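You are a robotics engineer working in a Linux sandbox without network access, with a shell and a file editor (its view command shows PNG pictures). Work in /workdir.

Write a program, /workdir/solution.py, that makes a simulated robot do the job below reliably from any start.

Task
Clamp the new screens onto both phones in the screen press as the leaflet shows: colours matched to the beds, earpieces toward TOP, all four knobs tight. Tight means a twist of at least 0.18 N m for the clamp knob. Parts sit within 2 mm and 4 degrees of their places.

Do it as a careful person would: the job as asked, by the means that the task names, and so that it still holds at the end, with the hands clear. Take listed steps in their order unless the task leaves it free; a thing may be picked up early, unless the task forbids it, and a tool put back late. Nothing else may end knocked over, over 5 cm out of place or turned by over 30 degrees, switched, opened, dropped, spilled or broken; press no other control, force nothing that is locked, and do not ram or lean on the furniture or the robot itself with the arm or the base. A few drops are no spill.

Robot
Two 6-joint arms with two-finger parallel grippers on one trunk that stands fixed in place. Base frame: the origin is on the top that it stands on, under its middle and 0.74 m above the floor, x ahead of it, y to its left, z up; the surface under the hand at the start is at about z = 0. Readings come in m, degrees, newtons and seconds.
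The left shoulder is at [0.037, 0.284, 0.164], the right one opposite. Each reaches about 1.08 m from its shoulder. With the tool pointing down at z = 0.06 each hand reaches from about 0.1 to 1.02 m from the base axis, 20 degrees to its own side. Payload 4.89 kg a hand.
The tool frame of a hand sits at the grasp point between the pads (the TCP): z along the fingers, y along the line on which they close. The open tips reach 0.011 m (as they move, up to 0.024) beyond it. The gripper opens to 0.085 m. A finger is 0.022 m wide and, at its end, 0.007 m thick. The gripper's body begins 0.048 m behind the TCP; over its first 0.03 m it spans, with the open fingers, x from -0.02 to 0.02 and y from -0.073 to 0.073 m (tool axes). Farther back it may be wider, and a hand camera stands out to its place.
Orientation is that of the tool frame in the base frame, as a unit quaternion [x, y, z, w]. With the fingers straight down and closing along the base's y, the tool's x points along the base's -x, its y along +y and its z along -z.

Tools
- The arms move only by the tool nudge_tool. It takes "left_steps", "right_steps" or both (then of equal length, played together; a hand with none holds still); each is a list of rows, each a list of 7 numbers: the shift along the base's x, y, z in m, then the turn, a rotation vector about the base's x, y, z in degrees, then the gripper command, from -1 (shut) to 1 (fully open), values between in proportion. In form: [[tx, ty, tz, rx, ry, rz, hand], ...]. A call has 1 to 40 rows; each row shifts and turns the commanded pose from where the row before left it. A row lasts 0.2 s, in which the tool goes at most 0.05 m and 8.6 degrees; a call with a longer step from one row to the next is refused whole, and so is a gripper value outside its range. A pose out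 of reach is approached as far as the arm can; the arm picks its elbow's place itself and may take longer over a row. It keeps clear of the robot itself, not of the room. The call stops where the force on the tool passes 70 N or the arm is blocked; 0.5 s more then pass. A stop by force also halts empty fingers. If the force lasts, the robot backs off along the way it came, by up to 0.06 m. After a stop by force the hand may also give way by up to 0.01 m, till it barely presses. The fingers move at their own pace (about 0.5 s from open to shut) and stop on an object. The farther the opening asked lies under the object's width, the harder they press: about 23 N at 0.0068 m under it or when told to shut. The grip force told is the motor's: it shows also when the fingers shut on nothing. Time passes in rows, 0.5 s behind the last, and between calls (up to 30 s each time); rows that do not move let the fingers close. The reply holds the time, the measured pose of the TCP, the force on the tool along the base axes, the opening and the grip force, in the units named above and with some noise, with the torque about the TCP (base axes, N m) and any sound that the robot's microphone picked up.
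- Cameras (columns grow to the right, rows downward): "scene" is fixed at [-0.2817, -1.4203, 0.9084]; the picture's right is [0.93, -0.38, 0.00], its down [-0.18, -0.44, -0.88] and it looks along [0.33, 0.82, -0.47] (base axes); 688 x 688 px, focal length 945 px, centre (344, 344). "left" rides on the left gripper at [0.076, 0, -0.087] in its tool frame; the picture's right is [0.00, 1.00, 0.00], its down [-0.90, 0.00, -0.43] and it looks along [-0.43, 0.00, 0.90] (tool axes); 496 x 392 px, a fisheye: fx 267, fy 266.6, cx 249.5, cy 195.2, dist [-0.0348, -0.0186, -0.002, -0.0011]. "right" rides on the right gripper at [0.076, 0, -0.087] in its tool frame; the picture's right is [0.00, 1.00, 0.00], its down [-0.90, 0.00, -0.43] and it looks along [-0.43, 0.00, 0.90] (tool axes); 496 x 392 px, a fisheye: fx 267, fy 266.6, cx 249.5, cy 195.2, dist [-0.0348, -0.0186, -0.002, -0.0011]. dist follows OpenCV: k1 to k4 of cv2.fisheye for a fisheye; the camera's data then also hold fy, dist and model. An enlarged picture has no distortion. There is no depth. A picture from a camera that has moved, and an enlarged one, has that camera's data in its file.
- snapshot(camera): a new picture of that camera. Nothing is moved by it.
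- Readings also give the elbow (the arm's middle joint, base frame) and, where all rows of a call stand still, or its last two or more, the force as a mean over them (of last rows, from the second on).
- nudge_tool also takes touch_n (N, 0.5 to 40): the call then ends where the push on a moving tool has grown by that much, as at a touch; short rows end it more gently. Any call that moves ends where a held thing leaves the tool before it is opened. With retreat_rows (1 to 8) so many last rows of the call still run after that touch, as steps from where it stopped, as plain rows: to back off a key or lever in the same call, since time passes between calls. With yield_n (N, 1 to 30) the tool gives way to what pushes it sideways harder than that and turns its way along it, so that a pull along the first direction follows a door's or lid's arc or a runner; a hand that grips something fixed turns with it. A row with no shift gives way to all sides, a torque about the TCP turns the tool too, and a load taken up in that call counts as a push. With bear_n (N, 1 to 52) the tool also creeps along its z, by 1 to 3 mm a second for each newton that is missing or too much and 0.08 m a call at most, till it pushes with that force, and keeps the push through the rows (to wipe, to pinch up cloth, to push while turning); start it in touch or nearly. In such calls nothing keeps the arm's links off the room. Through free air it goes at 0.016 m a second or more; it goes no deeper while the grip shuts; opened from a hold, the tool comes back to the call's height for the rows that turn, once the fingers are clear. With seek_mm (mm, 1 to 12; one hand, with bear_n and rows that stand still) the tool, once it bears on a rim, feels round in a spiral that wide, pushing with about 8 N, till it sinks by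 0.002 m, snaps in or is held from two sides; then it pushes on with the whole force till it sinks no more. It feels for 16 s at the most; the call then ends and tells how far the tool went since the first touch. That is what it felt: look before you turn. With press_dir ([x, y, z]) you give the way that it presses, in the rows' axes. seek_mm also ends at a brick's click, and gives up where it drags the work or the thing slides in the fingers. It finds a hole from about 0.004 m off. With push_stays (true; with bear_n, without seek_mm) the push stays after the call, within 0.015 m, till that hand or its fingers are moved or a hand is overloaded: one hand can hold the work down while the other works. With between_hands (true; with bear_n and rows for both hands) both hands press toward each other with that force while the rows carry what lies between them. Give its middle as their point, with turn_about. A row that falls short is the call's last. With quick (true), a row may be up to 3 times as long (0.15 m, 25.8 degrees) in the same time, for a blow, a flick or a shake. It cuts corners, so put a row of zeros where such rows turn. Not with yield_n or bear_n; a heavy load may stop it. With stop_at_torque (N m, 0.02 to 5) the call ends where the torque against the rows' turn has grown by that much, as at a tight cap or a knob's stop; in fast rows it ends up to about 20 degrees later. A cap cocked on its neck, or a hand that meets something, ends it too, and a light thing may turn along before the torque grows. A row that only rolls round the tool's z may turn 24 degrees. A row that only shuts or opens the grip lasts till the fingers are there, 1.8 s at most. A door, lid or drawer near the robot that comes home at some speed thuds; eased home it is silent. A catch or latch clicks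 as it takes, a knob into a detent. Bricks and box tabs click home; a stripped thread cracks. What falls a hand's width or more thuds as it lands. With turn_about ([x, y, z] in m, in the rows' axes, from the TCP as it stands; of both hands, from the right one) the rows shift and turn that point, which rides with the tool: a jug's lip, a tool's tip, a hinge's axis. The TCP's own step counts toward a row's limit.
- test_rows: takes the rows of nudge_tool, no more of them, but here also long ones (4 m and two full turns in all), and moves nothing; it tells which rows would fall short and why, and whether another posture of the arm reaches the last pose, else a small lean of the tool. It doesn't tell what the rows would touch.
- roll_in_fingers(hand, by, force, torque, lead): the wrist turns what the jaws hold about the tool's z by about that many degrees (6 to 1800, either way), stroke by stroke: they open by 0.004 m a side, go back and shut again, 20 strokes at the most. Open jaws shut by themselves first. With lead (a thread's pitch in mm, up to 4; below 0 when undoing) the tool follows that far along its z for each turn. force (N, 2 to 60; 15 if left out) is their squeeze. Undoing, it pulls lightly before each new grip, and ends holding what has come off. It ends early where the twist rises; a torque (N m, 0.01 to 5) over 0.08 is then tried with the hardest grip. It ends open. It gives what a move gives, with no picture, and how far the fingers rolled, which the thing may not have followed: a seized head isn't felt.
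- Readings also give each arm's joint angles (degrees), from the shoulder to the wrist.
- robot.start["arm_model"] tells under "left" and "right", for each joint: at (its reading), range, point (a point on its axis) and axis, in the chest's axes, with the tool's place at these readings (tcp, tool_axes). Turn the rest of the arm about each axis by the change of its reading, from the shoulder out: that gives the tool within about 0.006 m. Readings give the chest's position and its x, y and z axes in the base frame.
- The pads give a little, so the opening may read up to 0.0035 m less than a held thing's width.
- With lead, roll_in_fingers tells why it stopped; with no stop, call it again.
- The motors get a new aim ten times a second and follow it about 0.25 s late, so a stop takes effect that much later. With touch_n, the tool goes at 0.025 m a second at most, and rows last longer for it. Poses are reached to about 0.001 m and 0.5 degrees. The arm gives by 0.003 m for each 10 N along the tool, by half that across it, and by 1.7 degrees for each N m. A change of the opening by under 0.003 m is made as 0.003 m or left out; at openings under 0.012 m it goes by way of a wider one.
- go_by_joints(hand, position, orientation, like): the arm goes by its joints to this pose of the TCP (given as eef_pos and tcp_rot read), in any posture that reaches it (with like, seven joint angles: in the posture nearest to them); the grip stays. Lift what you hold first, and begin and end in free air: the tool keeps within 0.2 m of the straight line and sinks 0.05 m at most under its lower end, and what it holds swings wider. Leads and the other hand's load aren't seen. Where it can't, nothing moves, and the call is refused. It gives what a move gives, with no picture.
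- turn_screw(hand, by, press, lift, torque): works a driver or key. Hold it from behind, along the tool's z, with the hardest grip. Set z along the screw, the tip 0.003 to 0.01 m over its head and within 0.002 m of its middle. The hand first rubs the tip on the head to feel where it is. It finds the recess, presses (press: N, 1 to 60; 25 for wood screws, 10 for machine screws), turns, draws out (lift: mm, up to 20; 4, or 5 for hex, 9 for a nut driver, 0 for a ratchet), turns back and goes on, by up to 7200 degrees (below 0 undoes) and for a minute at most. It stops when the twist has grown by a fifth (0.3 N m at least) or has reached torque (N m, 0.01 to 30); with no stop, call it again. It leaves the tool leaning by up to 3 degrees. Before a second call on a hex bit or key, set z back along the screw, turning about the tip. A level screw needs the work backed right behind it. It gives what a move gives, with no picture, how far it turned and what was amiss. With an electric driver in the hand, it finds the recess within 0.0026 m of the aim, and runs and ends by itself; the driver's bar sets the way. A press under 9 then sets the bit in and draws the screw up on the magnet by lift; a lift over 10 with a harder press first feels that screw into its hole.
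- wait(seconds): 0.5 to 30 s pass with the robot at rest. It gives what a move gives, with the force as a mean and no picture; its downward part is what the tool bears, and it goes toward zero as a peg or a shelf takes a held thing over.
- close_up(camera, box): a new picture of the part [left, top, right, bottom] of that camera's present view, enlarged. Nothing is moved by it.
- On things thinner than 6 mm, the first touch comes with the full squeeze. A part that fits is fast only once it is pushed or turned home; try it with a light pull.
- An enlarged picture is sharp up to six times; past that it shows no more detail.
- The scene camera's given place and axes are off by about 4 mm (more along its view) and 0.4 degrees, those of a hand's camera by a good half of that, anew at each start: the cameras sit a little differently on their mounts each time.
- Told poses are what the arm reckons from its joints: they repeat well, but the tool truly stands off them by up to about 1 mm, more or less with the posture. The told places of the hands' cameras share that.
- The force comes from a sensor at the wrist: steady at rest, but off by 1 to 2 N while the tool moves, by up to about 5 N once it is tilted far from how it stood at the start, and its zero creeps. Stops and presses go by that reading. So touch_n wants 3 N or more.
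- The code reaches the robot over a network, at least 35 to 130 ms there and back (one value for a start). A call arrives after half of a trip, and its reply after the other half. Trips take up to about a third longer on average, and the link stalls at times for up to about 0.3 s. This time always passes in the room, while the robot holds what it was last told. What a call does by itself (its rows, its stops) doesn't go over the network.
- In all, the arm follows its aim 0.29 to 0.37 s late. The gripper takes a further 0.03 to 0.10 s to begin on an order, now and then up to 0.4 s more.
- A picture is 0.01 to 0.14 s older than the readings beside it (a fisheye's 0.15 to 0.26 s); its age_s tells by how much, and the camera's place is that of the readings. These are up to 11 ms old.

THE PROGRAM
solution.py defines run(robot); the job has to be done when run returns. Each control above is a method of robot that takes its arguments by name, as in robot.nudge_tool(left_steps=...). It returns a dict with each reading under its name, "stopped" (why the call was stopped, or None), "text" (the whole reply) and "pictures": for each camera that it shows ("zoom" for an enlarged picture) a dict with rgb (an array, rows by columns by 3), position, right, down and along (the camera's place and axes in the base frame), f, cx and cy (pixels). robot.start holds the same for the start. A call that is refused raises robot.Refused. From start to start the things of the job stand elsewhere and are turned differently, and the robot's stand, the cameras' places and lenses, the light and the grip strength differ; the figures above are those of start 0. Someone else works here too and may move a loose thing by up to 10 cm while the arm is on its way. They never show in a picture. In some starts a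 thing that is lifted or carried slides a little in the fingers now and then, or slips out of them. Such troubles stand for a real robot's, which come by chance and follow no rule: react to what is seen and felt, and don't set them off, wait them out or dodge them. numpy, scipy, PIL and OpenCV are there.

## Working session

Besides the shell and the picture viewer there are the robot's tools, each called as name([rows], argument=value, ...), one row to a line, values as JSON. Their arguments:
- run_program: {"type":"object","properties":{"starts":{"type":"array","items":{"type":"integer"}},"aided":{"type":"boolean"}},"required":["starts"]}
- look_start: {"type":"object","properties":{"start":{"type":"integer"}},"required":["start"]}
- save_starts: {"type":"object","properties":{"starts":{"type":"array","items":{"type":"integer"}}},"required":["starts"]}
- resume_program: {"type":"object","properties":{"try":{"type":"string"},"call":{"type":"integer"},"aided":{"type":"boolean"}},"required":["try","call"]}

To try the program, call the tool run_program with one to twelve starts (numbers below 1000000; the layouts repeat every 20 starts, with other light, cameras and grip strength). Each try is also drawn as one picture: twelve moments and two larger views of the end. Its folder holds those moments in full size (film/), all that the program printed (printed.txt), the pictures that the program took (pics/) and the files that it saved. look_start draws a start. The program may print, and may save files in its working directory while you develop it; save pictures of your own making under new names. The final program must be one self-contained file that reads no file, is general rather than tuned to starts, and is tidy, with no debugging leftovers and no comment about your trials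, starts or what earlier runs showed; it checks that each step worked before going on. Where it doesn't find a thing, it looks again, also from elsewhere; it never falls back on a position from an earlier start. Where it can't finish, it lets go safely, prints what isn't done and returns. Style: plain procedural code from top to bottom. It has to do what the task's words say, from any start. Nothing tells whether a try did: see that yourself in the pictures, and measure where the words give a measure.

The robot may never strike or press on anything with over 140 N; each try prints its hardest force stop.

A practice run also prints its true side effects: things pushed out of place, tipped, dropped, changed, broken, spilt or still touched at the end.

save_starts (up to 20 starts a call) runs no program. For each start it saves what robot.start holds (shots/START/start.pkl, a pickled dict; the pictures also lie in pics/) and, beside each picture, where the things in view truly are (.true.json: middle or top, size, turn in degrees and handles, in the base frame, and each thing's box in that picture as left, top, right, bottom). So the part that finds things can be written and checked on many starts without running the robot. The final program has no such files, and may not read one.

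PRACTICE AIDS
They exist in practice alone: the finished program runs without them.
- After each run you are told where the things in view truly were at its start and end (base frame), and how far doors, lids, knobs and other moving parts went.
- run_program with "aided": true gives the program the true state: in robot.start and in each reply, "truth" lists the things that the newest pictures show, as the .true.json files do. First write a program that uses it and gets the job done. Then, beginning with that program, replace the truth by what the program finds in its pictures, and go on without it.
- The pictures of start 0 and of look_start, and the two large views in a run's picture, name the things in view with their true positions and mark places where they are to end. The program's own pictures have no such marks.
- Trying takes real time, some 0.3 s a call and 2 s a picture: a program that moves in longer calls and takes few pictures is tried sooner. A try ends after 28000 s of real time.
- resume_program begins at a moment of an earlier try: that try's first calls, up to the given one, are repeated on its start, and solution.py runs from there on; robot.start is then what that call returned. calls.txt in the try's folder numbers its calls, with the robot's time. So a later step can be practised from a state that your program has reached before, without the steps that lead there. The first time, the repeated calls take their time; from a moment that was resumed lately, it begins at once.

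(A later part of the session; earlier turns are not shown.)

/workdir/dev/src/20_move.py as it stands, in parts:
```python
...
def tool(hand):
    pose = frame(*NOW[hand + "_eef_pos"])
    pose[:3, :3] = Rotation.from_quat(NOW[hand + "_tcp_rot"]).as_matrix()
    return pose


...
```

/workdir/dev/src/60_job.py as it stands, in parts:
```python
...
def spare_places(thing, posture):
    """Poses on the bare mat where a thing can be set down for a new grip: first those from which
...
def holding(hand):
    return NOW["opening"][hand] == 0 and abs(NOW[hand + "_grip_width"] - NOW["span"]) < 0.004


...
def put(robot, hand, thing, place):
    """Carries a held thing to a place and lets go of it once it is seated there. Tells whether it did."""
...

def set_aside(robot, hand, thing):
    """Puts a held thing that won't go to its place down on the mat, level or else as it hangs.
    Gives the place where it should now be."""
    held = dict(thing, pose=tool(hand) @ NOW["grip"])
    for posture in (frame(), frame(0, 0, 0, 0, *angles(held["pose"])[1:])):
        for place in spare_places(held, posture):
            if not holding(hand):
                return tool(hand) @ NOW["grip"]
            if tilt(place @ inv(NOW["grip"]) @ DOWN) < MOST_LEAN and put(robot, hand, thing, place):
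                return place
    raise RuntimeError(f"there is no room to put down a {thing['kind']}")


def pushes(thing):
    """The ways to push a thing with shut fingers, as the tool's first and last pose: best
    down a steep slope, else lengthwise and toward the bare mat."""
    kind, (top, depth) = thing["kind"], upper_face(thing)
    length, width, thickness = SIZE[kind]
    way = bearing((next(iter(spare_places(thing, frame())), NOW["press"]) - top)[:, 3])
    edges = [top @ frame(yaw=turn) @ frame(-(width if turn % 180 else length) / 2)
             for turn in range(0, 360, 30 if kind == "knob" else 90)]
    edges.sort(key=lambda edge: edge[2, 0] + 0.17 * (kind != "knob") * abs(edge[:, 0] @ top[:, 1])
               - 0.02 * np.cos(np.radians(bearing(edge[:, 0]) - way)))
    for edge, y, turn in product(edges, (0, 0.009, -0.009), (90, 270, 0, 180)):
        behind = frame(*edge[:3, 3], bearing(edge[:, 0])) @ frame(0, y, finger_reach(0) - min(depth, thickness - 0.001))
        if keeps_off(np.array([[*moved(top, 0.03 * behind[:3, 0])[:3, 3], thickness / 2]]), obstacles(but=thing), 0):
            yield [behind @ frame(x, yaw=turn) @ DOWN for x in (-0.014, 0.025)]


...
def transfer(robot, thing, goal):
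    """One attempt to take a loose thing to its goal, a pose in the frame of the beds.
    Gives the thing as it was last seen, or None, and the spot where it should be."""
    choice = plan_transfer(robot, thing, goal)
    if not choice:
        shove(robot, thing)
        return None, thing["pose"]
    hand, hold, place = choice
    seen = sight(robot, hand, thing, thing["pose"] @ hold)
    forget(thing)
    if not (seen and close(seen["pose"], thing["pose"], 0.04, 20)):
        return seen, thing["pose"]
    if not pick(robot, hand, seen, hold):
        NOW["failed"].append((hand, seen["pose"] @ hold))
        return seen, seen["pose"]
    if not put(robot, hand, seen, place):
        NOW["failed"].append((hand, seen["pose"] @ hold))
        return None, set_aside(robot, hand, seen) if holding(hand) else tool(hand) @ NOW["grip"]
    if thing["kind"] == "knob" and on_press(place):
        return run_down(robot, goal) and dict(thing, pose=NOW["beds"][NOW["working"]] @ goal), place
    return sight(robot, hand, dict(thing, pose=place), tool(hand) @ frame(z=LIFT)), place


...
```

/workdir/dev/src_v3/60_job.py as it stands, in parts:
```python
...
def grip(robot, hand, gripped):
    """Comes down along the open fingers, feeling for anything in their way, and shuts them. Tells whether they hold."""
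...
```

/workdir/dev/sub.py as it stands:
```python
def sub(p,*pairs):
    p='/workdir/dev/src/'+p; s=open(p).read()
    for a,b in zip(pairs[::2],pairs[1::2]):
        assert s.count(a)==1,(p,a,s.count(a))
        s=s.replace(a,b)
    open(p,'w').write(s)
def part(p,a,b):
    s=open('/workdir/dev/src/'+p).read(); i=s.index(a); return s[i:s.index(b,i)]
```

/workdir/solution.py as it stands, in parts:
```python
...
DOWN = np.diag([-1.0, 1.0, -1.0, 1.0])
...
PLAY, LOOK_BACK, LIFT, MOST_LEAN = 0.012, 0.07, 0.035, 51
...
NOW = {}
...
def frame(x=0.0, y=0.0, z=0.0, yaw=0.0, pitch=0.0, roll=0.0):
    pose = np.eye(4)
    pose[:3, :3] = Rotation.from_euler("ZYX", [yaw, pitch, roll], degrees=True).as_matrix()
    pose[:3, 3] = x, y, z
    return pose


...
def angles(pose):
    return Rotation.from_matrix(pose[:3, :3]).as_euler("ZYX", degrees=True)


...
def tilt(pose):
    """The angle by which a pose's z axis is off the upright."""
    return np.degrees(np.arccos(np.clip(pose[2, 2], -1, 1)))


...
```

```bash
cd /workdir; cp -r dev/src dev/src_v4; cat dev/sub.py; python3 - <<'E'
import sys; sys.path.insert(0,'dev')
from sub import sub
import inspect
print(inspect.signature(sub))
E
for f in dev/src/*.py; do echo $f; head -3 $f | cat -A | cut -c1-80; tail -2 $f | cat -A | cut -c1-80; done
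```

```text
def sub(p,*pairs):
    p='/workdir/dev/src/'+p; s=open(p).read()
    for a,b in zip(pairs[::2],pairs[1::2]):
        assert s.count(a)==1,(p,a,s.count(a))
        s=s.replace(a,b)
    open(p,'w').write(s)
def part(p,a,b):
    s=open('/workdir/dev/src/'+p).read(); i=s.index(a); return s[i:s.index(b,i)]
(p, *pairs)
dev/src/10_head.py
"""Clamp the new screens onto both phones in the screen press.$
$
The hand cameras find the press, the parts and what is in the way. The parts are
    offsets = [(inv(levelled(kind, other["pose"])) @ thing["pose"])[:2, 3] for o
    return any(abs(x) < max(SIZE[kind][0] / 3, 0.012) and abs(y) < 0.012 for x, 
dev/src/20_move.py
$
$
# ---------------------------------------------------------------- moving an arm
    return balanced(dict(view, rgb=picture["rgb"][:last_row]), NOW["gains"][hand
$
dev/src/30_vision.py
$
$
# ---------------------------------------------------------------- outlines$
    _, share, pose = max(fits, key=lambda fit: fit[0])$
    return pose if share > 0.6 else None$
dev/src/40_find.py
$
$
# ---------------------------------------------------------------- telling thing
        beds = beds @ frame(yaw=180)$
    return beds, max((-1, 1), key=lambda side: np.median(patch(view, beds, 0, si
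dev/src/50_survey.py
$
$
# ---------------------------------------------------------------- looking round
    raise RuntimeError("the press and its leaflet were not found")$
$
dev/src/60_job.py
$
$
# ---------------------------------------------------------------- choosing a ho
        print(f"Not done: {reason}. The knobs are not tight. Still to be placed:
        give_up(robot)$
```

```bash
cd /workdir; python3 - <<'E'
import sys; sys.path.insert(0,'dev')
from sub import sub, part
for f in ('20_move.py','50_survey.py'):
    p='/workdir/dev/src/'+f; s=open(p).read().rstrip('\n')+'\n'; open(p,'w').write(s)
old=part('60_job.py','def set_aside','def pushes')
new='''def set_aside(robot, hand, thing):
    """Puts a thing that didn't get to its place down on the mat, level or else as it hangs, if it is still held.
    Gives the spot where it should now be."""
    held = dict(thing, pose=tool(hand) @ NOW["grip"])
    hanging = frame(0, 0, 0, 0, *angles(held["pose"])[1:])
    places = (place for posture in (frame(), hanging) for place in spare_places(held, posture))
    while holding(hand):
        place = next(places, None)
        if place is None:
            raise RuntimeError(f"there is no room to put down a {thing['kind']}")
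        if tilt(place @ inv(NOW["grip"]) @ DOWN) < MOST_LEAN and put(robot, hand, thing, place):
            print(f"A {thing['kind']} would not go to its place and was set down for a new grip.")
            return place
    print(f"A {thing['kind']} slipped out of the fingers and is being looked for.")
    return tool(hand) @ NOW["grip"]


'''
sub('60_job.py', old, new,
 'return None, set_aside(robot, hand, seen) if holding(hand) else tool(hand) @ NOW["grip"]', 'return None, set_aside(robot, hand, seen)')
E
dev/build.sh; python3 dev/lint.py; awk 'length>120' solution.py; grep -c -P '^\s+$' solution.py; python3 - <<'E'
import re
s=open('/workdir/solution.py').read(); print(len(re.findall(r'\n\n\n\n',s)), 'truth' in s, 'open(' in s)
E
```

```text
1437 solution.py
unused globals {'run'}
0
0 False False
```

run_program(starts=[308,309,310,311,312,313,314,315,316,317,318,319])

```text
start 308: the program ran to its end; ended at 2388 s after 996 calls; force stops 0; side effects: none; picture: runs/050_start308/film.png
truly, at the start (base frame, m): white phone body middle [0.23, 0.3, 0.015], turned -96.0 degrees; white phone screen middle [0.239, 0.387, 0.012], turned -96.0 degrees; rubber pad middle [0.385, 0.284, 0.013], turned -96.0 degrees; pressure plate middle [0.394, 0.372, 0.014], turned -96.0 degrees; clamp bar middle [0.475, 0.496, 0.005], turned -101.0 degrees; black phone body middle [0.3, -0.046, 0.015], turned -90.0 degrees; black phone screen middle [0.3, -0.134, 0.012], turned -90.0 degrees; rubber pad middle [0.456, -0.046, 0.013], turned -90.0 degrees; pressure plate middle [0.456, -0.134, 0.014], turned -90.0 degrees; clamp bar middle [0.333, -0.307, 0.005], turned 87.0 degrees; clamp knob middle [0.28, 0.609, 0.01], turned 104.0 degrees; clamp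 knob middle [0.259, 0.525, 0.01], turned 85.0 degrees; clamp knob middle [0.367, -0.229, 0.01], turned 172.0 degrees; clamp knob middle [0.609, -0.241, 0.01], turned -24.0 degrees; press leaflet middle [0.642, 0.135, 0.133], turned -90.0 degrees; ribbed screen rest middle [0.378, -0.09, 0.006], turned -90.0 degrees
truly, at the end (base frame, m): white phone body middle [0.368, 0.181, 0.02], turned -90.0 degrees; white phone screen middle [0.369, 0.18, 0.025], turned -90.0 degrees; rubber pad middle [0.368, 0.181, 0.028], turned -90.0 degrees; pressure plate middle [0.368, 0.181, 0.033], turned -90.0 degrees; clamp bar middle [0.368, 0.181, 0.041], turned -90.0 degrees; black phone body middle [0.368, 0.089, 0.02], turned -90.0 degrees; black phone screen middle [0.368, 0.089, 0.025], turned -90.0 degrees; rubber pad middle [0.368, 0.089, 0.028], turned -90.0 degrees; pressure plate middle [0.368, 0.089, 0.033], turned -90.0 degrees; clamp bar middle [0.368, 0.089, 0.041], turned 90.0 degrees; clamp knob middle [0.452, 0.089, 0.057], turned 64.0 degrees; clamp knob middle [0.284, 0.181, 0.057], turned 14.0 degrees; clamp knob middle [0.452, 0.181, 0.057], turned 147.0 degrees; clamp knob middle [0.284, 0.089, 0.057], turned -65.0 degrees; ribbed screen rest middle [0.378, -0.09, 0.006], turned -90.0 degrees; press leaflet middle [0.642, 0.135, 0.133], turned -90.0 degrees
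Both screens are clamped and all four knobs are tight.

start 309: the program ran to its end; ended at 2213 s after 906 calls; force stops 0; side effects: none; picture: runs/050_start309/film.png
truly, at the start (base frame, m): white phone body middle [0.157, 0.12, 0.015], turned -75.0 degrees; white phone screen middle [0.135, 0.205, 0.012], turned -75.0 degrees; rubber pad middle [0.308, 0.16, 0.013], turned -75.0 degrees; pressure plate middle [0.286, 0.245, 0.014], turned -75.0 degrees; clamp bar middle [0.287, 0.371, 0.005], turned 84.0 degrees; black phone body middle [0.191, -0.157, 0.015], turned -91.0 degrees; black phone screen middle [0.189, -0.245, 0.012], turned -91.0 degrees; rubber pad middle [0.347, -0.159, 0.013], turned -91.0 degrees; pressure plate middle [0.345, -0.247, 0.014], turned -91.0 degrees; clamp bar middle [0.236, -0.376, 0.005], turned -89.0 degrees; clamp knob middle [0.273, 0.454, 0.01], turned 132.0 degrees; clamp knob middle [0.46, 0.277, 0.01], turned -80.0 degrees; clamp knob middle [0.396, -0.338, 0.01], turned 87.0 degrees; clamp knob middle [0.514, -0.306, 0.01], turned -134.0 degrees; press leaflet middle [0.567, 0.0, 0.133], turned -91.0 degrees; red phone middle [0.346, -0.73, 0.029], turned -90.0 degrees
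truly, at the end (base frame, m): white phone body middle [0.318, 0.031, 0.02], turned -90.0 degrees; white phone screen middle [0.318, 0.031, 0.025], turned -90.0 degrees; rubber pad middle [0.318, 0.031, 0.028], turned -90.0 degrees; pressure plate middle [0.318, 0.031, 0.033], turned -90.0 degrees; clamp bar middle [0.318, 0.03, 0.041], turned 90.0 degrees; black phone body middle [0.318, -0.061, 0.02], turned -90.0 degrees; black phone screen middle [0.318, -0.061, 0.025], turned -90.0 degrees; rubber pad middle [0.318, -0.061, 0.028], turned -90.0 degrees; pressure plate middle [0.318, -0.061, 0.033], turned -90.0 degrees; clamp bar middle [0.318, -0.061, 0.041], turned -91.0 degrees; clamp knob middle [0.402, -0.061, 0.057], turned 93.0 degrees; clamp knob middle [0.234, 0.031, 0.057], turned -126.0 degrees; clamp knob middle [0.234, -0.061, 0.057], turned 30.0 degrees; clamp knob middle [0.402, 0.031, 0.057], turned -170.0 degrees; press leaflet middle [0.567, 0.0, 0.133], turned -91.0 degrees; ribbed screen rest middle [0.268, -0.202, 0.006], turned -91.0 degrees
Both screens are clamped and all four knobs are tight.

start 310: the program ran to its end; ended at 2253 s after 910 calls; force stops 0; side effects: none; picture: runs/050_start310/film.png
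truly, at the start (base frame, m): white phone body middle [0.266, 0.304, 0.015], turned -91.0 degrees; white phone screen middle [0.267, 0.392, 0.012], turned -91.0 degrees; rubber pad middle [0.422, 0.302, 0.013], turned -91.0 degrees; pressure plate middle [0.423, 0.39, 0.014], turned -91.0 degrees; clamp bar middle [0.157, 0.544, 0.005], turned 119.0 degrees; black phone body middle [0.212, -0.035, 0.015], turned -106.0 degrees; black phone screen middle [0.188, -0.12, 0.012], turned -106.0 degrees; rubber pad middle [0.362, -0.078, 0.013], turned -106.0 degrees; pressure plate middle [0.338, -0.162, 0.014], turned -106.0 degrees; clamp bar middle [0.518, -0.289, 0.005], turned -166.0 degrees; clamp knob middle [0.283, 0.534, 0.01], turned -88.0 degrees; clamp knob middle [0.495, 0.539, 0.01], turned 61.0 degrees; clamp knob middle [0.323, -0.367, 0.01], turned 168.0 degrees; clamp knob middle [0.367, -0.298, 0.01], turned -134.0 degrees; press leaflet middle [0.62, 0.169, 0.133], turned -88.0 degrees; ribbed screen rest middle [0.345, 0.347, 0.006], turned -91.0 degrees
truly, at the end (base frame, m): white phone body middle [0.368, 0.181, 0.02], turned -90.0 degrees; white phone screen middle [0.368, 0.181, 0.025], turned -90.0 degrees; rubber pad middle [0.368, 0.181, 0.028], turned -90.0 degrees; pressure plate middle [0.368, 0.181, 0.033], turned -90.0 degrees; clamp bar middle [0.369, 0.181, 0.041], turned 90.0 degrees; black phone body middle [0.368, 0.089, 0.02], turned -90.0 degrees; black phone screen middle [0.368, 0.09, 0.025], turned -90.0 degrees; rubber pad middle [0.368, 0.089, 0.028], turned -90.0 degrees; pressure plate middle [0.368, 0.089, 0.033], turned -90.0 degrees; clamp bar middle [0.368, 0.089, 0.041], turned -90.0 degrees; clamp knob middle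 [0.284, 0.181, 0.057], turned -150.0 degrees; clamp knob middle [0.452, 0.181, 0.057], turned 18.0 degrees; clamp knob middle [0.452, 0.089, 0.057], turned 126.0 degrees; clamp knob middle [0.284, 0.089, 0.057], turned 113.0 degrees; ribbed screen rest middle [0.275, -0.099, 0.006], turned -106.0 degrees; press leaflet middle [0.62, 0.169, 0.133], turned -88.0 degrees
Both screens are clamped and all four knobs are tight.

start 311: the program ran to its end; ended at 2164 s after 918 calls; force stops 0; side effects: none; picture: runs/050_start311/film.png
truly, at the start (base frame, m): white phone body middle [0.228, 0.303, 0.015], turned -84.0 degrees; white phone screen middle [0.219, 0.39, 0.012], turned -84.0 degrees; rubber pad middle [0.384, 0.318, 0.013], turned -84.0 degrees; pressure plate middle [0.375, 0.406, 0.014], turned -84.0 degrees; clamp bar middle [0.285, 0.588, 0.005], turned -151.0 degrees; black phone body middle [0.233, -0.077, 0.015], turned -77.0 degrees; black phone screen middle [0.252, -0.163, 0.012], turned -77.0 degrees; rubber pad middle [0.385, -0.044, 0.013], turned -77.0 degrees; pressure plate middle [0.404, -0.129, 0.014], turned -77.0 degrees; clamp bar middle [0.51, -0.354, 0.005], turned -117.0 degrees; clamp knob middle [0.495, 0.513, 0.01], turned 62.0 degrees; clamp knob middle [0.379, 0.546, 0.01], turned -142.0 degrees; clamp knob middle [0.44, -0.256, 0.01], turned 74.0 degrees; clamp knob middle [0.381, -0.348, 0.01], turned 12.0 degrees; press leaflet middle [0.637, 0.237, 0.133], turned -88.0 degrees; ribbed screen rest middle [0.318, -0.103, 0.006], turned -77.0 degrees
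truly, at the end (base frame, m): white phone body middle [0.368, 0.181, 0.02], turned -90.0 degrees; white phone screen middle [0.368, 0.181, 0.025], turned -90.0 degrees; rubber pad middle [0.368, 0.181, 0.029], turned -90.0 degrees; pressure plate middle [0.368, 0.181, 0.033], turned -90.0 degrees; clamp bar middle [0.369, 0.181, 0.041], turned -90.0 degrees; black phone body middle [0.368, 0.089, 0.02], turned -90.0 degrees; black phone screen middle [0.368, 0.089, 0.025], turned -90.0 degrees; rubber pad middle [0.368, 0.089, 0.028], turned -90.0 degrees; pressure plate middle [0.368, 0.089, 0.033], turned -90.0 degrees; clamp bar middle [0.368, 0.089, 0.041], turned -90.0 degrees; clamp knob middle [0.452, 0.181, 0.057], turned 76.0 degrees; clamp knob middle [0.284, 0.181, 0.056], turned 58.0 degrees; clamp knob middle [0.284, 0.089, 0.057], turned -4.0 degrees; clamp knob middle [0.452, 0.089, 0.057], turned -19.0 degrees; ribbed screen rest middle [0.318, -0.103, 0.006], turned -77.0 degrees; press leaflet middle [0.637, 0.237, 0.133], turned -88.0 degrees
Both screens are clamped and all four knobs are tight.

start 312: the program ran to its end; ended at 2301 s after 957 calls; force stops 0; side effects: none; picture: runs/050_start312/film.png
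truly, at the start (base frame, m): white phone body middle [0.133, 0.197, 0.015], turned -82.0 degrees; white phone screen middle [0.121, 0.284, 0.012], turned -82.0 degrees; rubber pad middle [0.288, 0.219, 0.013], turned -82.0 degrees; pressure plate middle [0.275, 0.306, 0.014], turned -82.0 degrees; clamp bar middle [0.256, 0.526, 0.005], turned -152.0 degrees; black phone body middle [0.127, -0.142, 0.015], turned -84.0 degrees; black phone screen middle [0.136, -0.23, 0.012], turned -84.0 degrees; rubber pad middle [0.282, -0.126, 0.013], turned -84.0 degrees; pressure plate middle [0.291, -0.214, 0.014], turned -84.0 degrees; clamp bar middle [0.219, -0.469, 0.005], turned 99.0 degrees; clamp knob middle [0.473, 0.409, 0.01], turned 153.0 degrees; clamp knob middle [0.145, 0.516, 0.01], turned 10.0 degrees; clamp knob middle [0.407, -0.248, 0.01], turned -57.0 degrees; press leaflet middle [0.491, 0.027, 0.133], turned -92.0 degrees; ribbed screen rest middle [0.209, -0.178, 0.006], turned -84.0 degrees
truly, at the end (base frame, m): white phone body middle [0.218, 0.081, 0.02], turned -90.0 degrees; white phone screen middle [0.218, 0.081, 0.025], turned -90.0 degrees; rubber pad middle [0.218, 0.081, 0.028], turned -90.0 degrees; pressure plate middle [0.217, 0.081, 0.033], turned -90.0 degrees; clamp bar middle [0.218, 0.08, 0.041], turned -90.0 degrees; black phone body middle [0.218, -0.011, 0.02], turned -90.0 degrees; black phone screen middle [0.218, -0.011, 0.025], turned -90.0 degrees; rubber pad middle [0.218, -0.011, 0.028], turned -90.0 degrees; pressure plate middle [0.218, -0.011, 0.033], turned -91.0 degrees; clamp bar middle [0.218, -0.011, 0.041], turned 90.0 degrees; clamp knob middle [0.302, -0.011, 0.057], turned 125.0 degrees; clamp knob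 middle [0.134, -0.011, 0.057], turned -80.0 degrees; clamp knob middle [0.302, 0.081, 0.057], turned -101.0 degrees; clamp knob middle [0.134, 0.081, 0.057], turned 102.0 degrees; press leaflet middle [0.491, 0.027, 0.133], turned -92.0 degrees; ribbed screen rest middle [0.209, -0.178, 0.006], turned -84.0 degrees
Both screens are clamped and all four knobs are tight.

start 313: the program ran to its end; ended at 2116 s after 888 calls; force stops 0; side effects: none; picture: runs/050_start313/film.png
truly, at the start (base frame, m): white phone body middle [0.292, 0.321, 0.015], turned -92.0 degrees; white phone screen middle [0.295, 0.409, 0.012], turned -92.0 degrees; rubber pad middle [0.447, 0.315, 0.013], turned -92.0 degrees; pressure plate middle [0.451, 0.403, 0.014], turned -92.0 degrees; clamp bar middle [0.585, 0.514, 0.005], turned -155.0 degrees; black phone body middle [0.161, -0.03, 0.015], turned -90.0 degrees; black phone screen middle [0.161, -0.118, 0.012], turned -90.0 degrees; rubber pad middle [0.317, -0.031, 0.013], turned -90.0 degrees; pressure plate middle [0.317, -0.119, 0.014], turned -90.0 degrees; clamp bar middle [0.532, -0.244, 0.005], turned 68.0 degrees; clamp knob middle [0.175, 0.469, 0.01], turned 158.0 degrees; clamp knob middle [0.319, 0.56, 0.01], turned 2.0 degrees; clamp knob middle [0.368, -0.249, 0.01], turned -16.0 degrees; clamp knob middle [0.275, -0.237, 0.01], turned 171.0 degrees; press leaflet middle [0.638, 0.139, 0.133], turned -89.0 degrees; ribbed screen rest middle [0.371, 0.362, 0.006], turned -92.0 degrees
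truly, at the end (base frame, m): white phone body middle [0.368, 0.181, 0.02], turned -90.0 degrees; white phone screen middle [0.368, 0.181, 0.025], turned -90.0 degrees; rubber pad middle [0.368, 0.181, 0.028], turned -90.0 degrees; pressure plate middle [0.368, 0.181, 0.033], turned -90.0 degrees; clamp bar middle [0.369, 0.181, 0.041], turned -90.0 degrees; black phone body middle [0.368, 0.089, 0.02], turned -90.0 degrees; black phone screen middle [0.368, 0.089, 0.025], turned -90.0 degrees; rubber pad middle [0.368, 0.089, 0.028], turned -90.0 degrees; pressure plate middle [0.368, 0.089, 0.033], turned -90.0 degrees; clamp bar middle [0.368, 0.09, 0.041], turned 90.0 degrees; clamp knob middle [0.284, 0.181, 0.057], turned 118.0 degrees; clamp knob middle [0.452, 0.181, 0.057], turned -39.0 degrees; clamp knob middle [0.452, 0.089, 0.057], turned -60.0 degrees; clamp knob middle [0.284, 0.089, 0.057], turned 133.0 degrees; press leaflet middle [0.638, 0.139, 0.133], turned -89.0 degrees; ribbed screen rest middle [0.239, -0.075, 0.006], turned -90.0 degrees
Both screens are clamped and all four knobs are tight.

start 314: the program ran to its end; ended at 2322 s after 983 calls; force stops 0; side effects: none; picture: runs/050_start314/film.png
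truly, at the start (base frame, m): white phone body middle [0.233, 0.292, 0.015], turned -92.0 degrees; white phone screen middle [0.236, 0.38, 0.012], turned -92.0 degrees; rubber pad middle [0.389, 0.286, 0.013], turned -92.0 degrees; pressure plate middle [0.392, 0.374, 0.014], turned -92.0 degrees; clamp bar middle [0.482, 0.479, 0.005], turned -91.0 degrees; black phone body middle [0.266, -0.054, 0.015], turned -88.0 degrees; black phone screen middle [0.269, -0.142, 0.012], turned -88.0 degrees; rubber pad middle [0.422, -0.048, 0.013], turned -88.0 degrees; pressure plate middle [0.425, -0.136, 0.014], turned -88.0 degrees; clamp bar middle [0.312, -0.326, 0.005], turned 38.0 degrees; clamp knob middle [0.444, 0.597, 0.01], turned -177.0 degrees; clamp knob middle [0.346, 0.562, 0.01], turned -32.0 degrees; clamp knob middle [0.41, -0.363, 0.01], turned -6.0 degrees; clamp knob middle [0.487, 0.038, 0.01], turned -157.0 degrees; press leaflet middle [0.629, 0.196, 0.133], turned -90.0 degrees; ribbed screen rest middle [0.346, -0.095, 0.006], turned -88.0 degrees
truly, at the end (base frame, m): white phone body middle [0.368, 0.181, 0.02], turned -90.0 degrees; white phone screen middle [0.368, 0.181, 0.025], turned -90.0 degrees; rubber pad middle [0.368, 0.181, 0.028], turned -90.0 degrees; pressure plate middle [0.368, 0.181, 0.033], turned -90.0 degrees; clamp bar middle [0.369, 0.181, 0.041], turned -90.0 degrees; black phone body middle [0.368, 0.089, 0.02], turned -90.0 degrees; black phone screen middle [0.368, 0.089, 0.025], turned -90.0 degrees; rubber pad middle [0.368, 0.089, 0.028], turned -90.0 degrees; pressure plate middle [0.368, 0.089, 0.033], turned -90.0 degrees; clamp bar middle [0.368, 0.089, 0.041], turned 90.0 degrees; clamp knob middle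 [0.452, 0.089, 0.057], turned 158.0 degrees; clamp knob middle [0.452, 0.181, 0.057], turned -72.0 degrees; clamp knob middle [0.284, 0.089, 0.057], turned -129.0 degrees; clamp knob middle [0.284, 0.181, 0.057], turned 155.0 degrees; ribbed screen rest middle [0.346, -0.095, 0.006], turned -88.0 degrees; press leaflet middle [0.629, 0.196, 0.133], turned -90.0 degrees
Both screens are clamped and all four knobs are tight.

start 315: the program ran to its end; ended at 2344 s after 982 calls; force stops 0; side effects: none; picture: runs/050_start315/film.png
truly, at the start (base frame, m): white phone body middle [0.235, 0.304, 0.015], turned -83.0 degrees; white phone screen middle [0.225, 0.392, 0.012], turned -83.0 degrees; rubber pad middle [0.39, 0.322, 0.013], turned -83.0 degrees; pressure plate middle [0.38, 0.41, 0.014], turned -83.0 degrees; clamp bar middle [0.473, 0.631, 0.005], turned 109.0 degrees; black phone body middle [0.246, -0.037, 0.015], turned -92.0 degrees; black phone screen middle [0.242, -0.125, 0.012], turned -92.0 degrees; rubber pad middle [0.401, -0.044, 0.013], turned -92.0 degrees; pressure plate middle [0.398, -0.132, 0.014], turned -92.0 degrees; clamp bar middle [0.314, -0.279, 0.005], turned -93.0 degrees; clamp knob middle [0.37, 0.515, 0.01], turned -67.0 degrees; clamp knob middle [0.629, 0.459, 0.01], turned -156.0 degrees; clamp knob middle [0.656, -0.231, 0.01], turned -172.0 degrees; clamp knob middle [0.456, -0.285, 0.01], turned 31.0 degrees; press leaflet middle [0.627, 0.172, 0.133], turned -90.0 degrees; ribbed screen rest middle [0.322, -0.085, 0.006], turned -92.0 degrees
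truly, at the end (base frame, m): white phone body middle [0.368, 0.181, 0.02], turned -90.0 degrees; white phone screen middle [0.368, 0.181, 0.025], turned -90.0 degrees; rubber pad middle [0.368, 0.181, 0.028], turned -90.0 degrees; pressure plate middle [0.368, 0.181, 0.033], turned -90.0 degrees; clamp bar middle [0.368, 0.089, 0.041], turned -90.0 degrees; black phone body middle [0.368, 0.089, 0.02], turned -90.0 degrees; black phone screen middle [0.368, 0.089, 0.025], turned -90.0 degrees; rubber pad middle [0.368, 0.089, 0.028], turned -90.0 degrees; pressure plate middle [0.368, 0.089, 0.033], turned -90.0 degrees; clamp bar middle [0.367, 0.181, 0.041], turned -90.0 degrees; clamp knob middle [0.284, 0.181, 0.057], turned -134.0 degrees; clamp knob middle [0.452, 0.181, 0.057], turned -169.0 degrees; clamp knob middle [0.452, 0.089, 0.057], turned 158.0 degrees; clamp knob middle [0.284, 0.089, 0.057], turned -39.0 degrees; ribbed screen rest middle [0.322, -0.085, 0.006], turned -92.0 degrees; press leaflet middle [0.627, 0.172, 0.133], turned -90.0 degrees
A bar slipped out of the fingers and is being looked for.
Both screens are clamped and all four knobs are tight.

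start 316: the program ran to its end; ended at 2189 s after 899 calls; force stops 0; side effects: none; picture: runs/050_start316/film.png
truly, at the start (base frame, m): white phone body middle [0.265, 0.327, 0.015], turned -103.0 degrees; white phone screen middle [0.286, 0.412, 0.012], turned -103.0 degrees; rubber pad middle [0.417, 0.29, 0.013], turned -103.0 degrees; pressure plate middle [0.437, 0.376, 0.014], turned -103.0 degrees; clamp bar middle [0.412, 0.51, 0.005], turned -88.0 degrees; black phone body middle [0.219, -0.032, 0.015], turned -89.0 degrees; black phone screen middle [0.222, -0.12, 0.012], turned -89.0 degrees; rubber pad middle [0.375, -0.028, 0.013], turned -89.0 degrees; pressure plate middle [0.378, -0.116, 0.014], turned -89.0 degrees; clamp bar middle [0.417, -0.246, 0.005], turned 121.0 degrees; clamp knob middle [0.51, 0.643, 0.01], turned 158.0 degrees; clamp knob middle [0.309, 0.637, 0.01], turned 134.0 degrees; clamp knob middle [0.194, -0.338, 0.01], turned -133.0 degrees; clamp knob middle [0.443, -0.383, 0.01], turned 69.0 degrees; press leaflet middle [0.639, 0.06, 0.133], turned -92.0 degrees; ribbed screen rest middle [0.299, -0.074, 0.006], turned -89.0 degrees
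truly, at the end (base frame, m): white phone body middle [0.368, 0.181, 0.02], turned -90.0 degrees; white phone screen middle [0.368, 0.181, 0.025], turned -90.0 degrees; rubber pad middle [0.368, 0.181, 0.028], turned -90.0 degrees; pressure plate middle [0.368, 0.181, 0.033], turned -90.0 degrees; clamp bar middle [0.369, 0.182, 0.041], turned -90.0 degrees; black phone body middle [0.368, 0.089, 0.02], turned -90.0 degrees; black phone screen middle [0.368, 0.089, 0.025], turned -90.0 degrees; rubber pad middle [0.368, 0.089, 0.028], turned -90.0 degrees; pressure plate middle [0.368, 0.089, 0.033], turned -90.0 degrees; clamp bar middle [0.368, 0.089, 0.041], turned 91.0 degrees; clamp knob middle [0.452, 0.181, 0.057], turned 131.0 degrees; clamp knob middle [0.284, 0.181, 0.057], turned 91.0 degrees; clamp knob middle [0.284, 0.089, 0.057], turned 87.0 degrees; clamp knob middle [0.452, 0.089, 0.056], turned 11.0 degrees; ribbed screen rest middle [0.299, -0.074, 0.006], turned -89.0 degrees; press leaflet middle [0.639, 0.06, 0.133], turned -92.0 degrees
Both screens are clamped and all four knobs are tight.

start 317: the program ran to its end; ended at 2370 s after 985 calls; force stops 0; side effects: none; picture: runs/050_start317/film.png
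truly, at the start (base frame, m): white phone body middle [0.217, 0.303, 0.015], turned -84.0 degrees; white phone screen middle [0.207, 0.391, 0.012], turned -84.0 degrees; rubber pad middle [0.372, 0.32, 0.013], turned -84.0 degrees; pressure plate middle [0.362, 0.408, 0.014], turned -84.0 degrees; clamp bar middle [0.365, 0.517, 0.005], turned -91.0 degrees; black phone body middle [0.263, -0.068, 0.015], turned -75.0 degrees; black phone screen middle [0.285, -0.153, 0.012], turned -75.0 degrees; rubber pad middle [0.414, -0.029, 0.013], turned -75.0 degrees; pressure plate middle [0.436, -0.114, 0.014], turned -75.0 degrees; clamp bar middle [0.281, -0.318, 0.005], turned -130.0 degrees; clamp knob middle [0.497, 0.491, 0.01], turned 93.0 degrees; clamp knob middle [0.623, -0.164, 0.01], turned -95.0 degrees; clamp knob middle [0.497, -0.295, 0.01], turned -167.0 degrees; press leaflet middle [0.649, 0.122, 0.133], turned -91.0 degrees; ribbed screen rest middle [0.35, -0.091, 0.006], turned -75.0 degrees
truly, at the end (base frame, m): white phone body middle [0.368, 0.181, 0.02], turned -90.0 degrees; white phone screen middle [0.368, 0.18, 0.025], turned -90.0 degrees; rubber pad middle [0.369, 0.181, 0.028], turned -90.0 degrees; pressure plate middle [0.368, 0.181, 0.033], turned -90.0 degrees; clamp bar middle [0.368, 0.181, 0.041], turned -90.0 degrees; black phone body middle [0.368, 0.089, 0.02], turned -90.0 degrees; black phone screen middle [0.367, 0.089, 0.025], turned -90.0 degrees; rubber pad middle [0.368, 0.089, 0.028], turned -90.0 degrees; pressure plate middle [0.368, 0.089, 0.033], turned -90.0 degrees; clamp bar middle [0.368, 0.089, 0.041], turned -90.0 degrees; clamp knob middle [0.452, 0.089, 0.057], turned 63.0 degrees; clamp knob middle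 [0.284, 0.181, 0.057], turned -11.0 degrees; clamp knob middle [0.284, 0.089, 0.057], turned 149.0 degrees; ribbed screen rest middle [0.35, -0.091, 0.006], turned -75.0 degrees; press leaflet middle [0.649, 0.122, 0.133], turned -91.0 degrees
Both screens are clamped and all four knobs are tight.

start 318: the program ran to its end; ended at 2260 s after 950 calls; force stops 0; side effects: none; picture: runs/050_start318/film.png
truly, at the start (base frame, m): white phone body middle [0.216, 0.274, 0.015], turned -95.0 degrees; white phone screen middle [0.223, 0.361, 0.012], turned -95.0 degrees; rubber pad middle [0.371, 0.261, 0.013], turned -95.0 degrees; pressure plate middle [0.379, 0.349, 0.014], turned -95.0 degrees; clamp bar middle [0.341, 0.608, 0.005], turned -119.0 degrees; black phone body middle [0.207, -0.076, 0.015], turned -86.0 degrees; black phone screen middle [0.213, -0.164, 0.012], turned -86.0 degrees; rubber pad middle [0.363, -0.066, 0.013], turned -86.0 degrees; pressure plate middle [0.368, -0.154, 0.014], turned -86.0 degrees; clamp bar middle [0.411, -0.249, 0.005], turned -88.0 degrees; clamp knob middle [0.519, 0.393, 0.01], turned -105.0 degrees; clamp knob middle [0.356, 0.509, 0.01], turned 64.0 degrees; clamp knob middle [0.235, -0.304, 0.01], turned -61.0 degrees; clamp knob middle [0.449, -0.349, 0.01], turned 169.0 degrees; press leaflet middle [0.587, 0.119, 0.133], turned -93.0 degrees; ribbed screen rest middle [0.288, -0.115, 0.006], turned -86.0 degrees
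truly, at the end (base frame, m): white phone body middle [0.318, 0.131, 0.02], turned -90.0 degrees; white phone screen middle [0.318, 0.13, 0.025], turned -90.0 degrees; rubber pad middle [0.317, 0.13, 0.028], turned -90.0 degrees; pressure plate middle [0.318, 0.131, 0.033], turned -90.0 degrees; clamp bar middle [0.318, 0.039, 0.041], turned -90.0 degrees; black phone body middle [0.318, 0.039, 0.02], turned -90.0 degrees; black phone screen middle [0.318, 0.039, 0.025], turned -90.0 degrees; rubber pad middle [0.318, 0.039, 0.028], turned -90.0 degrees; pressure plate middle [0.318, 0.039, 0.033], turned -90.0 degrees; clamp bar middle [0.317, 0.13, 0.041], turned -90.0 degrees; clamp knob middle [0.234, 0.131, 0.057], turned -148.0 degrees; clamp knob middle [0.402, 0.131, 0.057], turned 32.0 degrees; clamp knob middle [0.234, 0.039, 0.057], turned -142.0 degrees; clamp knob middle [0.402, 0.039, 0.057], turned 145.0 degrees; press leaflet middle [0.587, 0.119, 0.133], turned -93.0 degrees; ribbed screen rest middle [0.288, -0.115, 0.006], turned -86.0 degrees
Both screens are clamped and all four knobs are tight.

start 319: the program ran to its end; ended at 2376 s after 979 calls; force stops 0; side effects: none; picture: runs/050_start319/film.png
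truly, at the start (base frame, m): white phone body middle [0.281, 0.122, 0.015], turned -95.0 degrees; white phone screen middle [0.289, 0.21, 0.012], turned -95.0 degrees; rubber pad middle [0.436, 0.109, 0.013], turned -95.0 degrees; pressure plate middle [0.444, 0.197, 0.014], turned -95.0 degrees; clamp bar middle [0.445, 0.377, 0.005], turned 169.0 degrees; black phone body middle [0.226, -0.283, 0.015], turned -77.0 degrees; black phone screen middle [0.246, -0.369, 0.012], turned -77.0 degrees; rubber pad middle [0.378, -0.248, 0.013], turned -77.0 degrees; pressure plate middle [0.398, -0.334, 0.014], turned -77.0 degrees; clamp bar middle [0.471, -0.538, 0.005], turned -174.0 degrees; clamp knob middle [0.343, 0.449, 0.01], turned -61.0 degrees; clamp knob middle [0.136, 0.309, 0.01], turned -124.0 degrees; clamp knob middle [0.551, -0.446, 0.01], turned -98.0 degrees; clamp knob middle [0.307, -0.528, 0.01], turned -29.0 degrees; press leaflet middle [0.636, -0.085, 0.133], turned -90.0 degrees; ribbed screen rest middle [0.312, -0.308, 0.006], turned -77.0 degrees
truly, at the end (base frame, m): white phone body middle [0.368, -0.019, 0.02], turned -90.0 degrees; white phone screen middle [0.368, -0.019, 0.025], turned -90.0 degrees; rubber pad middle [0.368, -0.019, 0.028], turned -90.0 degrees; pressure plate middle [0.368, -0.019, 0.033], turned -90.0 degrees; clamp bar middle [0.368, -0.019, 0.041], turned 90.0 degrees; black phone body middle [0.368, -0.111, 0.02], turned -90.0 degrees; black phone screen middle [0.368, -0.111, 0.025], turned -90.0 degrees; rubber pad middle [0.368, -0.111, 0.028], turned -90.0 degrees; pressure plate middle [0.368, -0.111, 0.033], turned -90.0 degrees; clamp bar middle [0.368, -0.111, 0.041], turned -90.0 degrees;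 clamp knob middle [0.452, -0.111, 0.057], turned -84.0 degrees; clamp knob middle [0.284, -0.019, 0.057], turned 166.0 degrees; clamp knob middle [0.452, -0.019, 0.057], turned -129.0 degrees; clamp knob middle [0.284, -0.111, 0.057], turned -140.0 degrees; press leaflet middle [0.636, -0.085, 0.133], turned -90.0 degrees; ribbed screen rest middle [0.362, 0.159, 0.006], turned -95.0 degrees
A plate slipped out of the fingers and is being looked for.
Both screens are clamped and all four knobs are tight.
```

View /workdir/runs/050_start317/film.png

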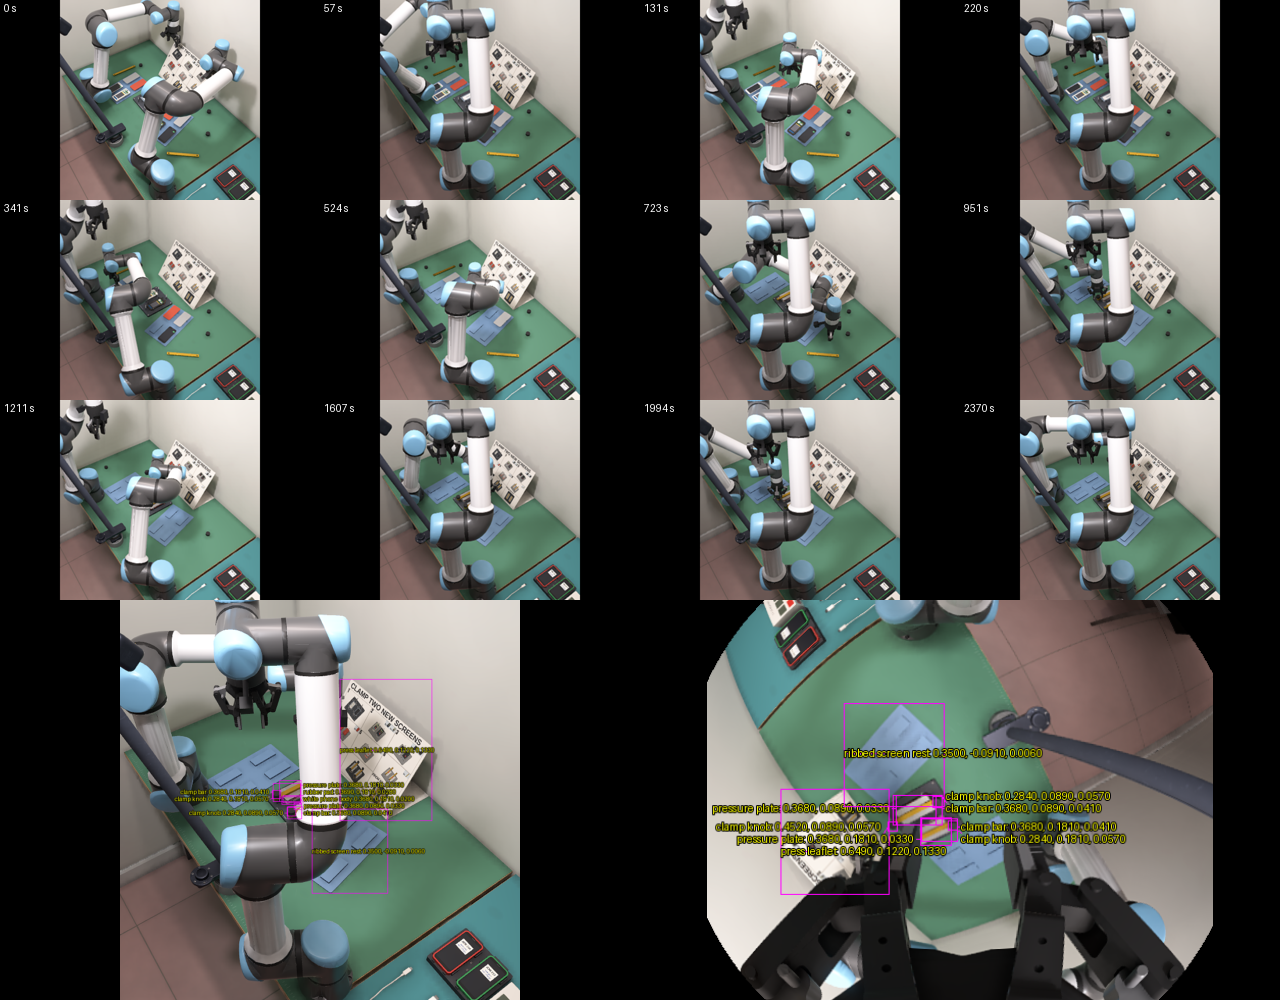

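```bash
cd /workdir; ls runs/050_start317 runs/050_start317/film; ls runs/050_start317/pics | tail -5; cat runs/050_*/printed.txt | sort | uniq -c; for d in runs/050_*; do echo $d $(grep -c roll_in $d/calls.txt); done
```

```text
runs/050_start317:
calls.txt
film
film.png
pics
printed.txt
solution.py

runs/050_start317/film:
00_0s.png
01_57s.png
02_131s.png
03_220s.png
04_341s.png
05_524s.png
06_723s.png
07_951s.png
08_1211s.png
09_1607s.png
10_1994s.png
11_2370s.png
721_zoom.png
724_zoom.json
724_zoom.png
740_zoom.json
740_zoom.png
      1 A bar slipped out of the fingers and is being looked for.
      1 A plate slipped out of the fingers and is being looked for.
     12 Both screens are clamped and all four knobs are tight.
runs/050_start308 32
runs/050_start309 28
runs/050_start310 28
runs/050_start311 29
runs/050_start312 30
runs/050_start313 28
runs/050_start314 29
runs/050_start315 28
runs/050_start316 28
runs/050_start317 31
runs/050_start318 32
runs/050_start319 28
```

```bash
cd /workdir; python3 - <<'E'
from PIL import Image
import glob
fs=sorted(glob.glob('runs/050_start317/film/*.png'))[-4:]
ims=[Image.open(f).convert('RGB') for f in fs]; print([i.size for i in ims])
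W,H=ims[0].size
out=Image.new('RGB',(1200,1200))
for k,i in enumerate(ims):
    out.paste(i.crop((int(W*.3),int(H*.33),int(W*.68),int(H*.71))).resize((600,600),Image.LANCZOS),((k%2)*600,(k//2)*600))
out.save('/tmp/k317.png')
E
ls runs/050_start317/pics | grep png | sort -n | tail -14
```

```text
[(640, 400), (640, 400), (640, 400), (640, 400)]
566_zoom.png
569_zoom.png
576_zoom.png
579_zoom.png
590_zoom.png
621_zoom.png
624_zoom.png
640_zoom.png
669_zoom.png
672_zoom.png
687_zoom.png
721_zoom.png
724_zoom.png
740_zoom.png
```

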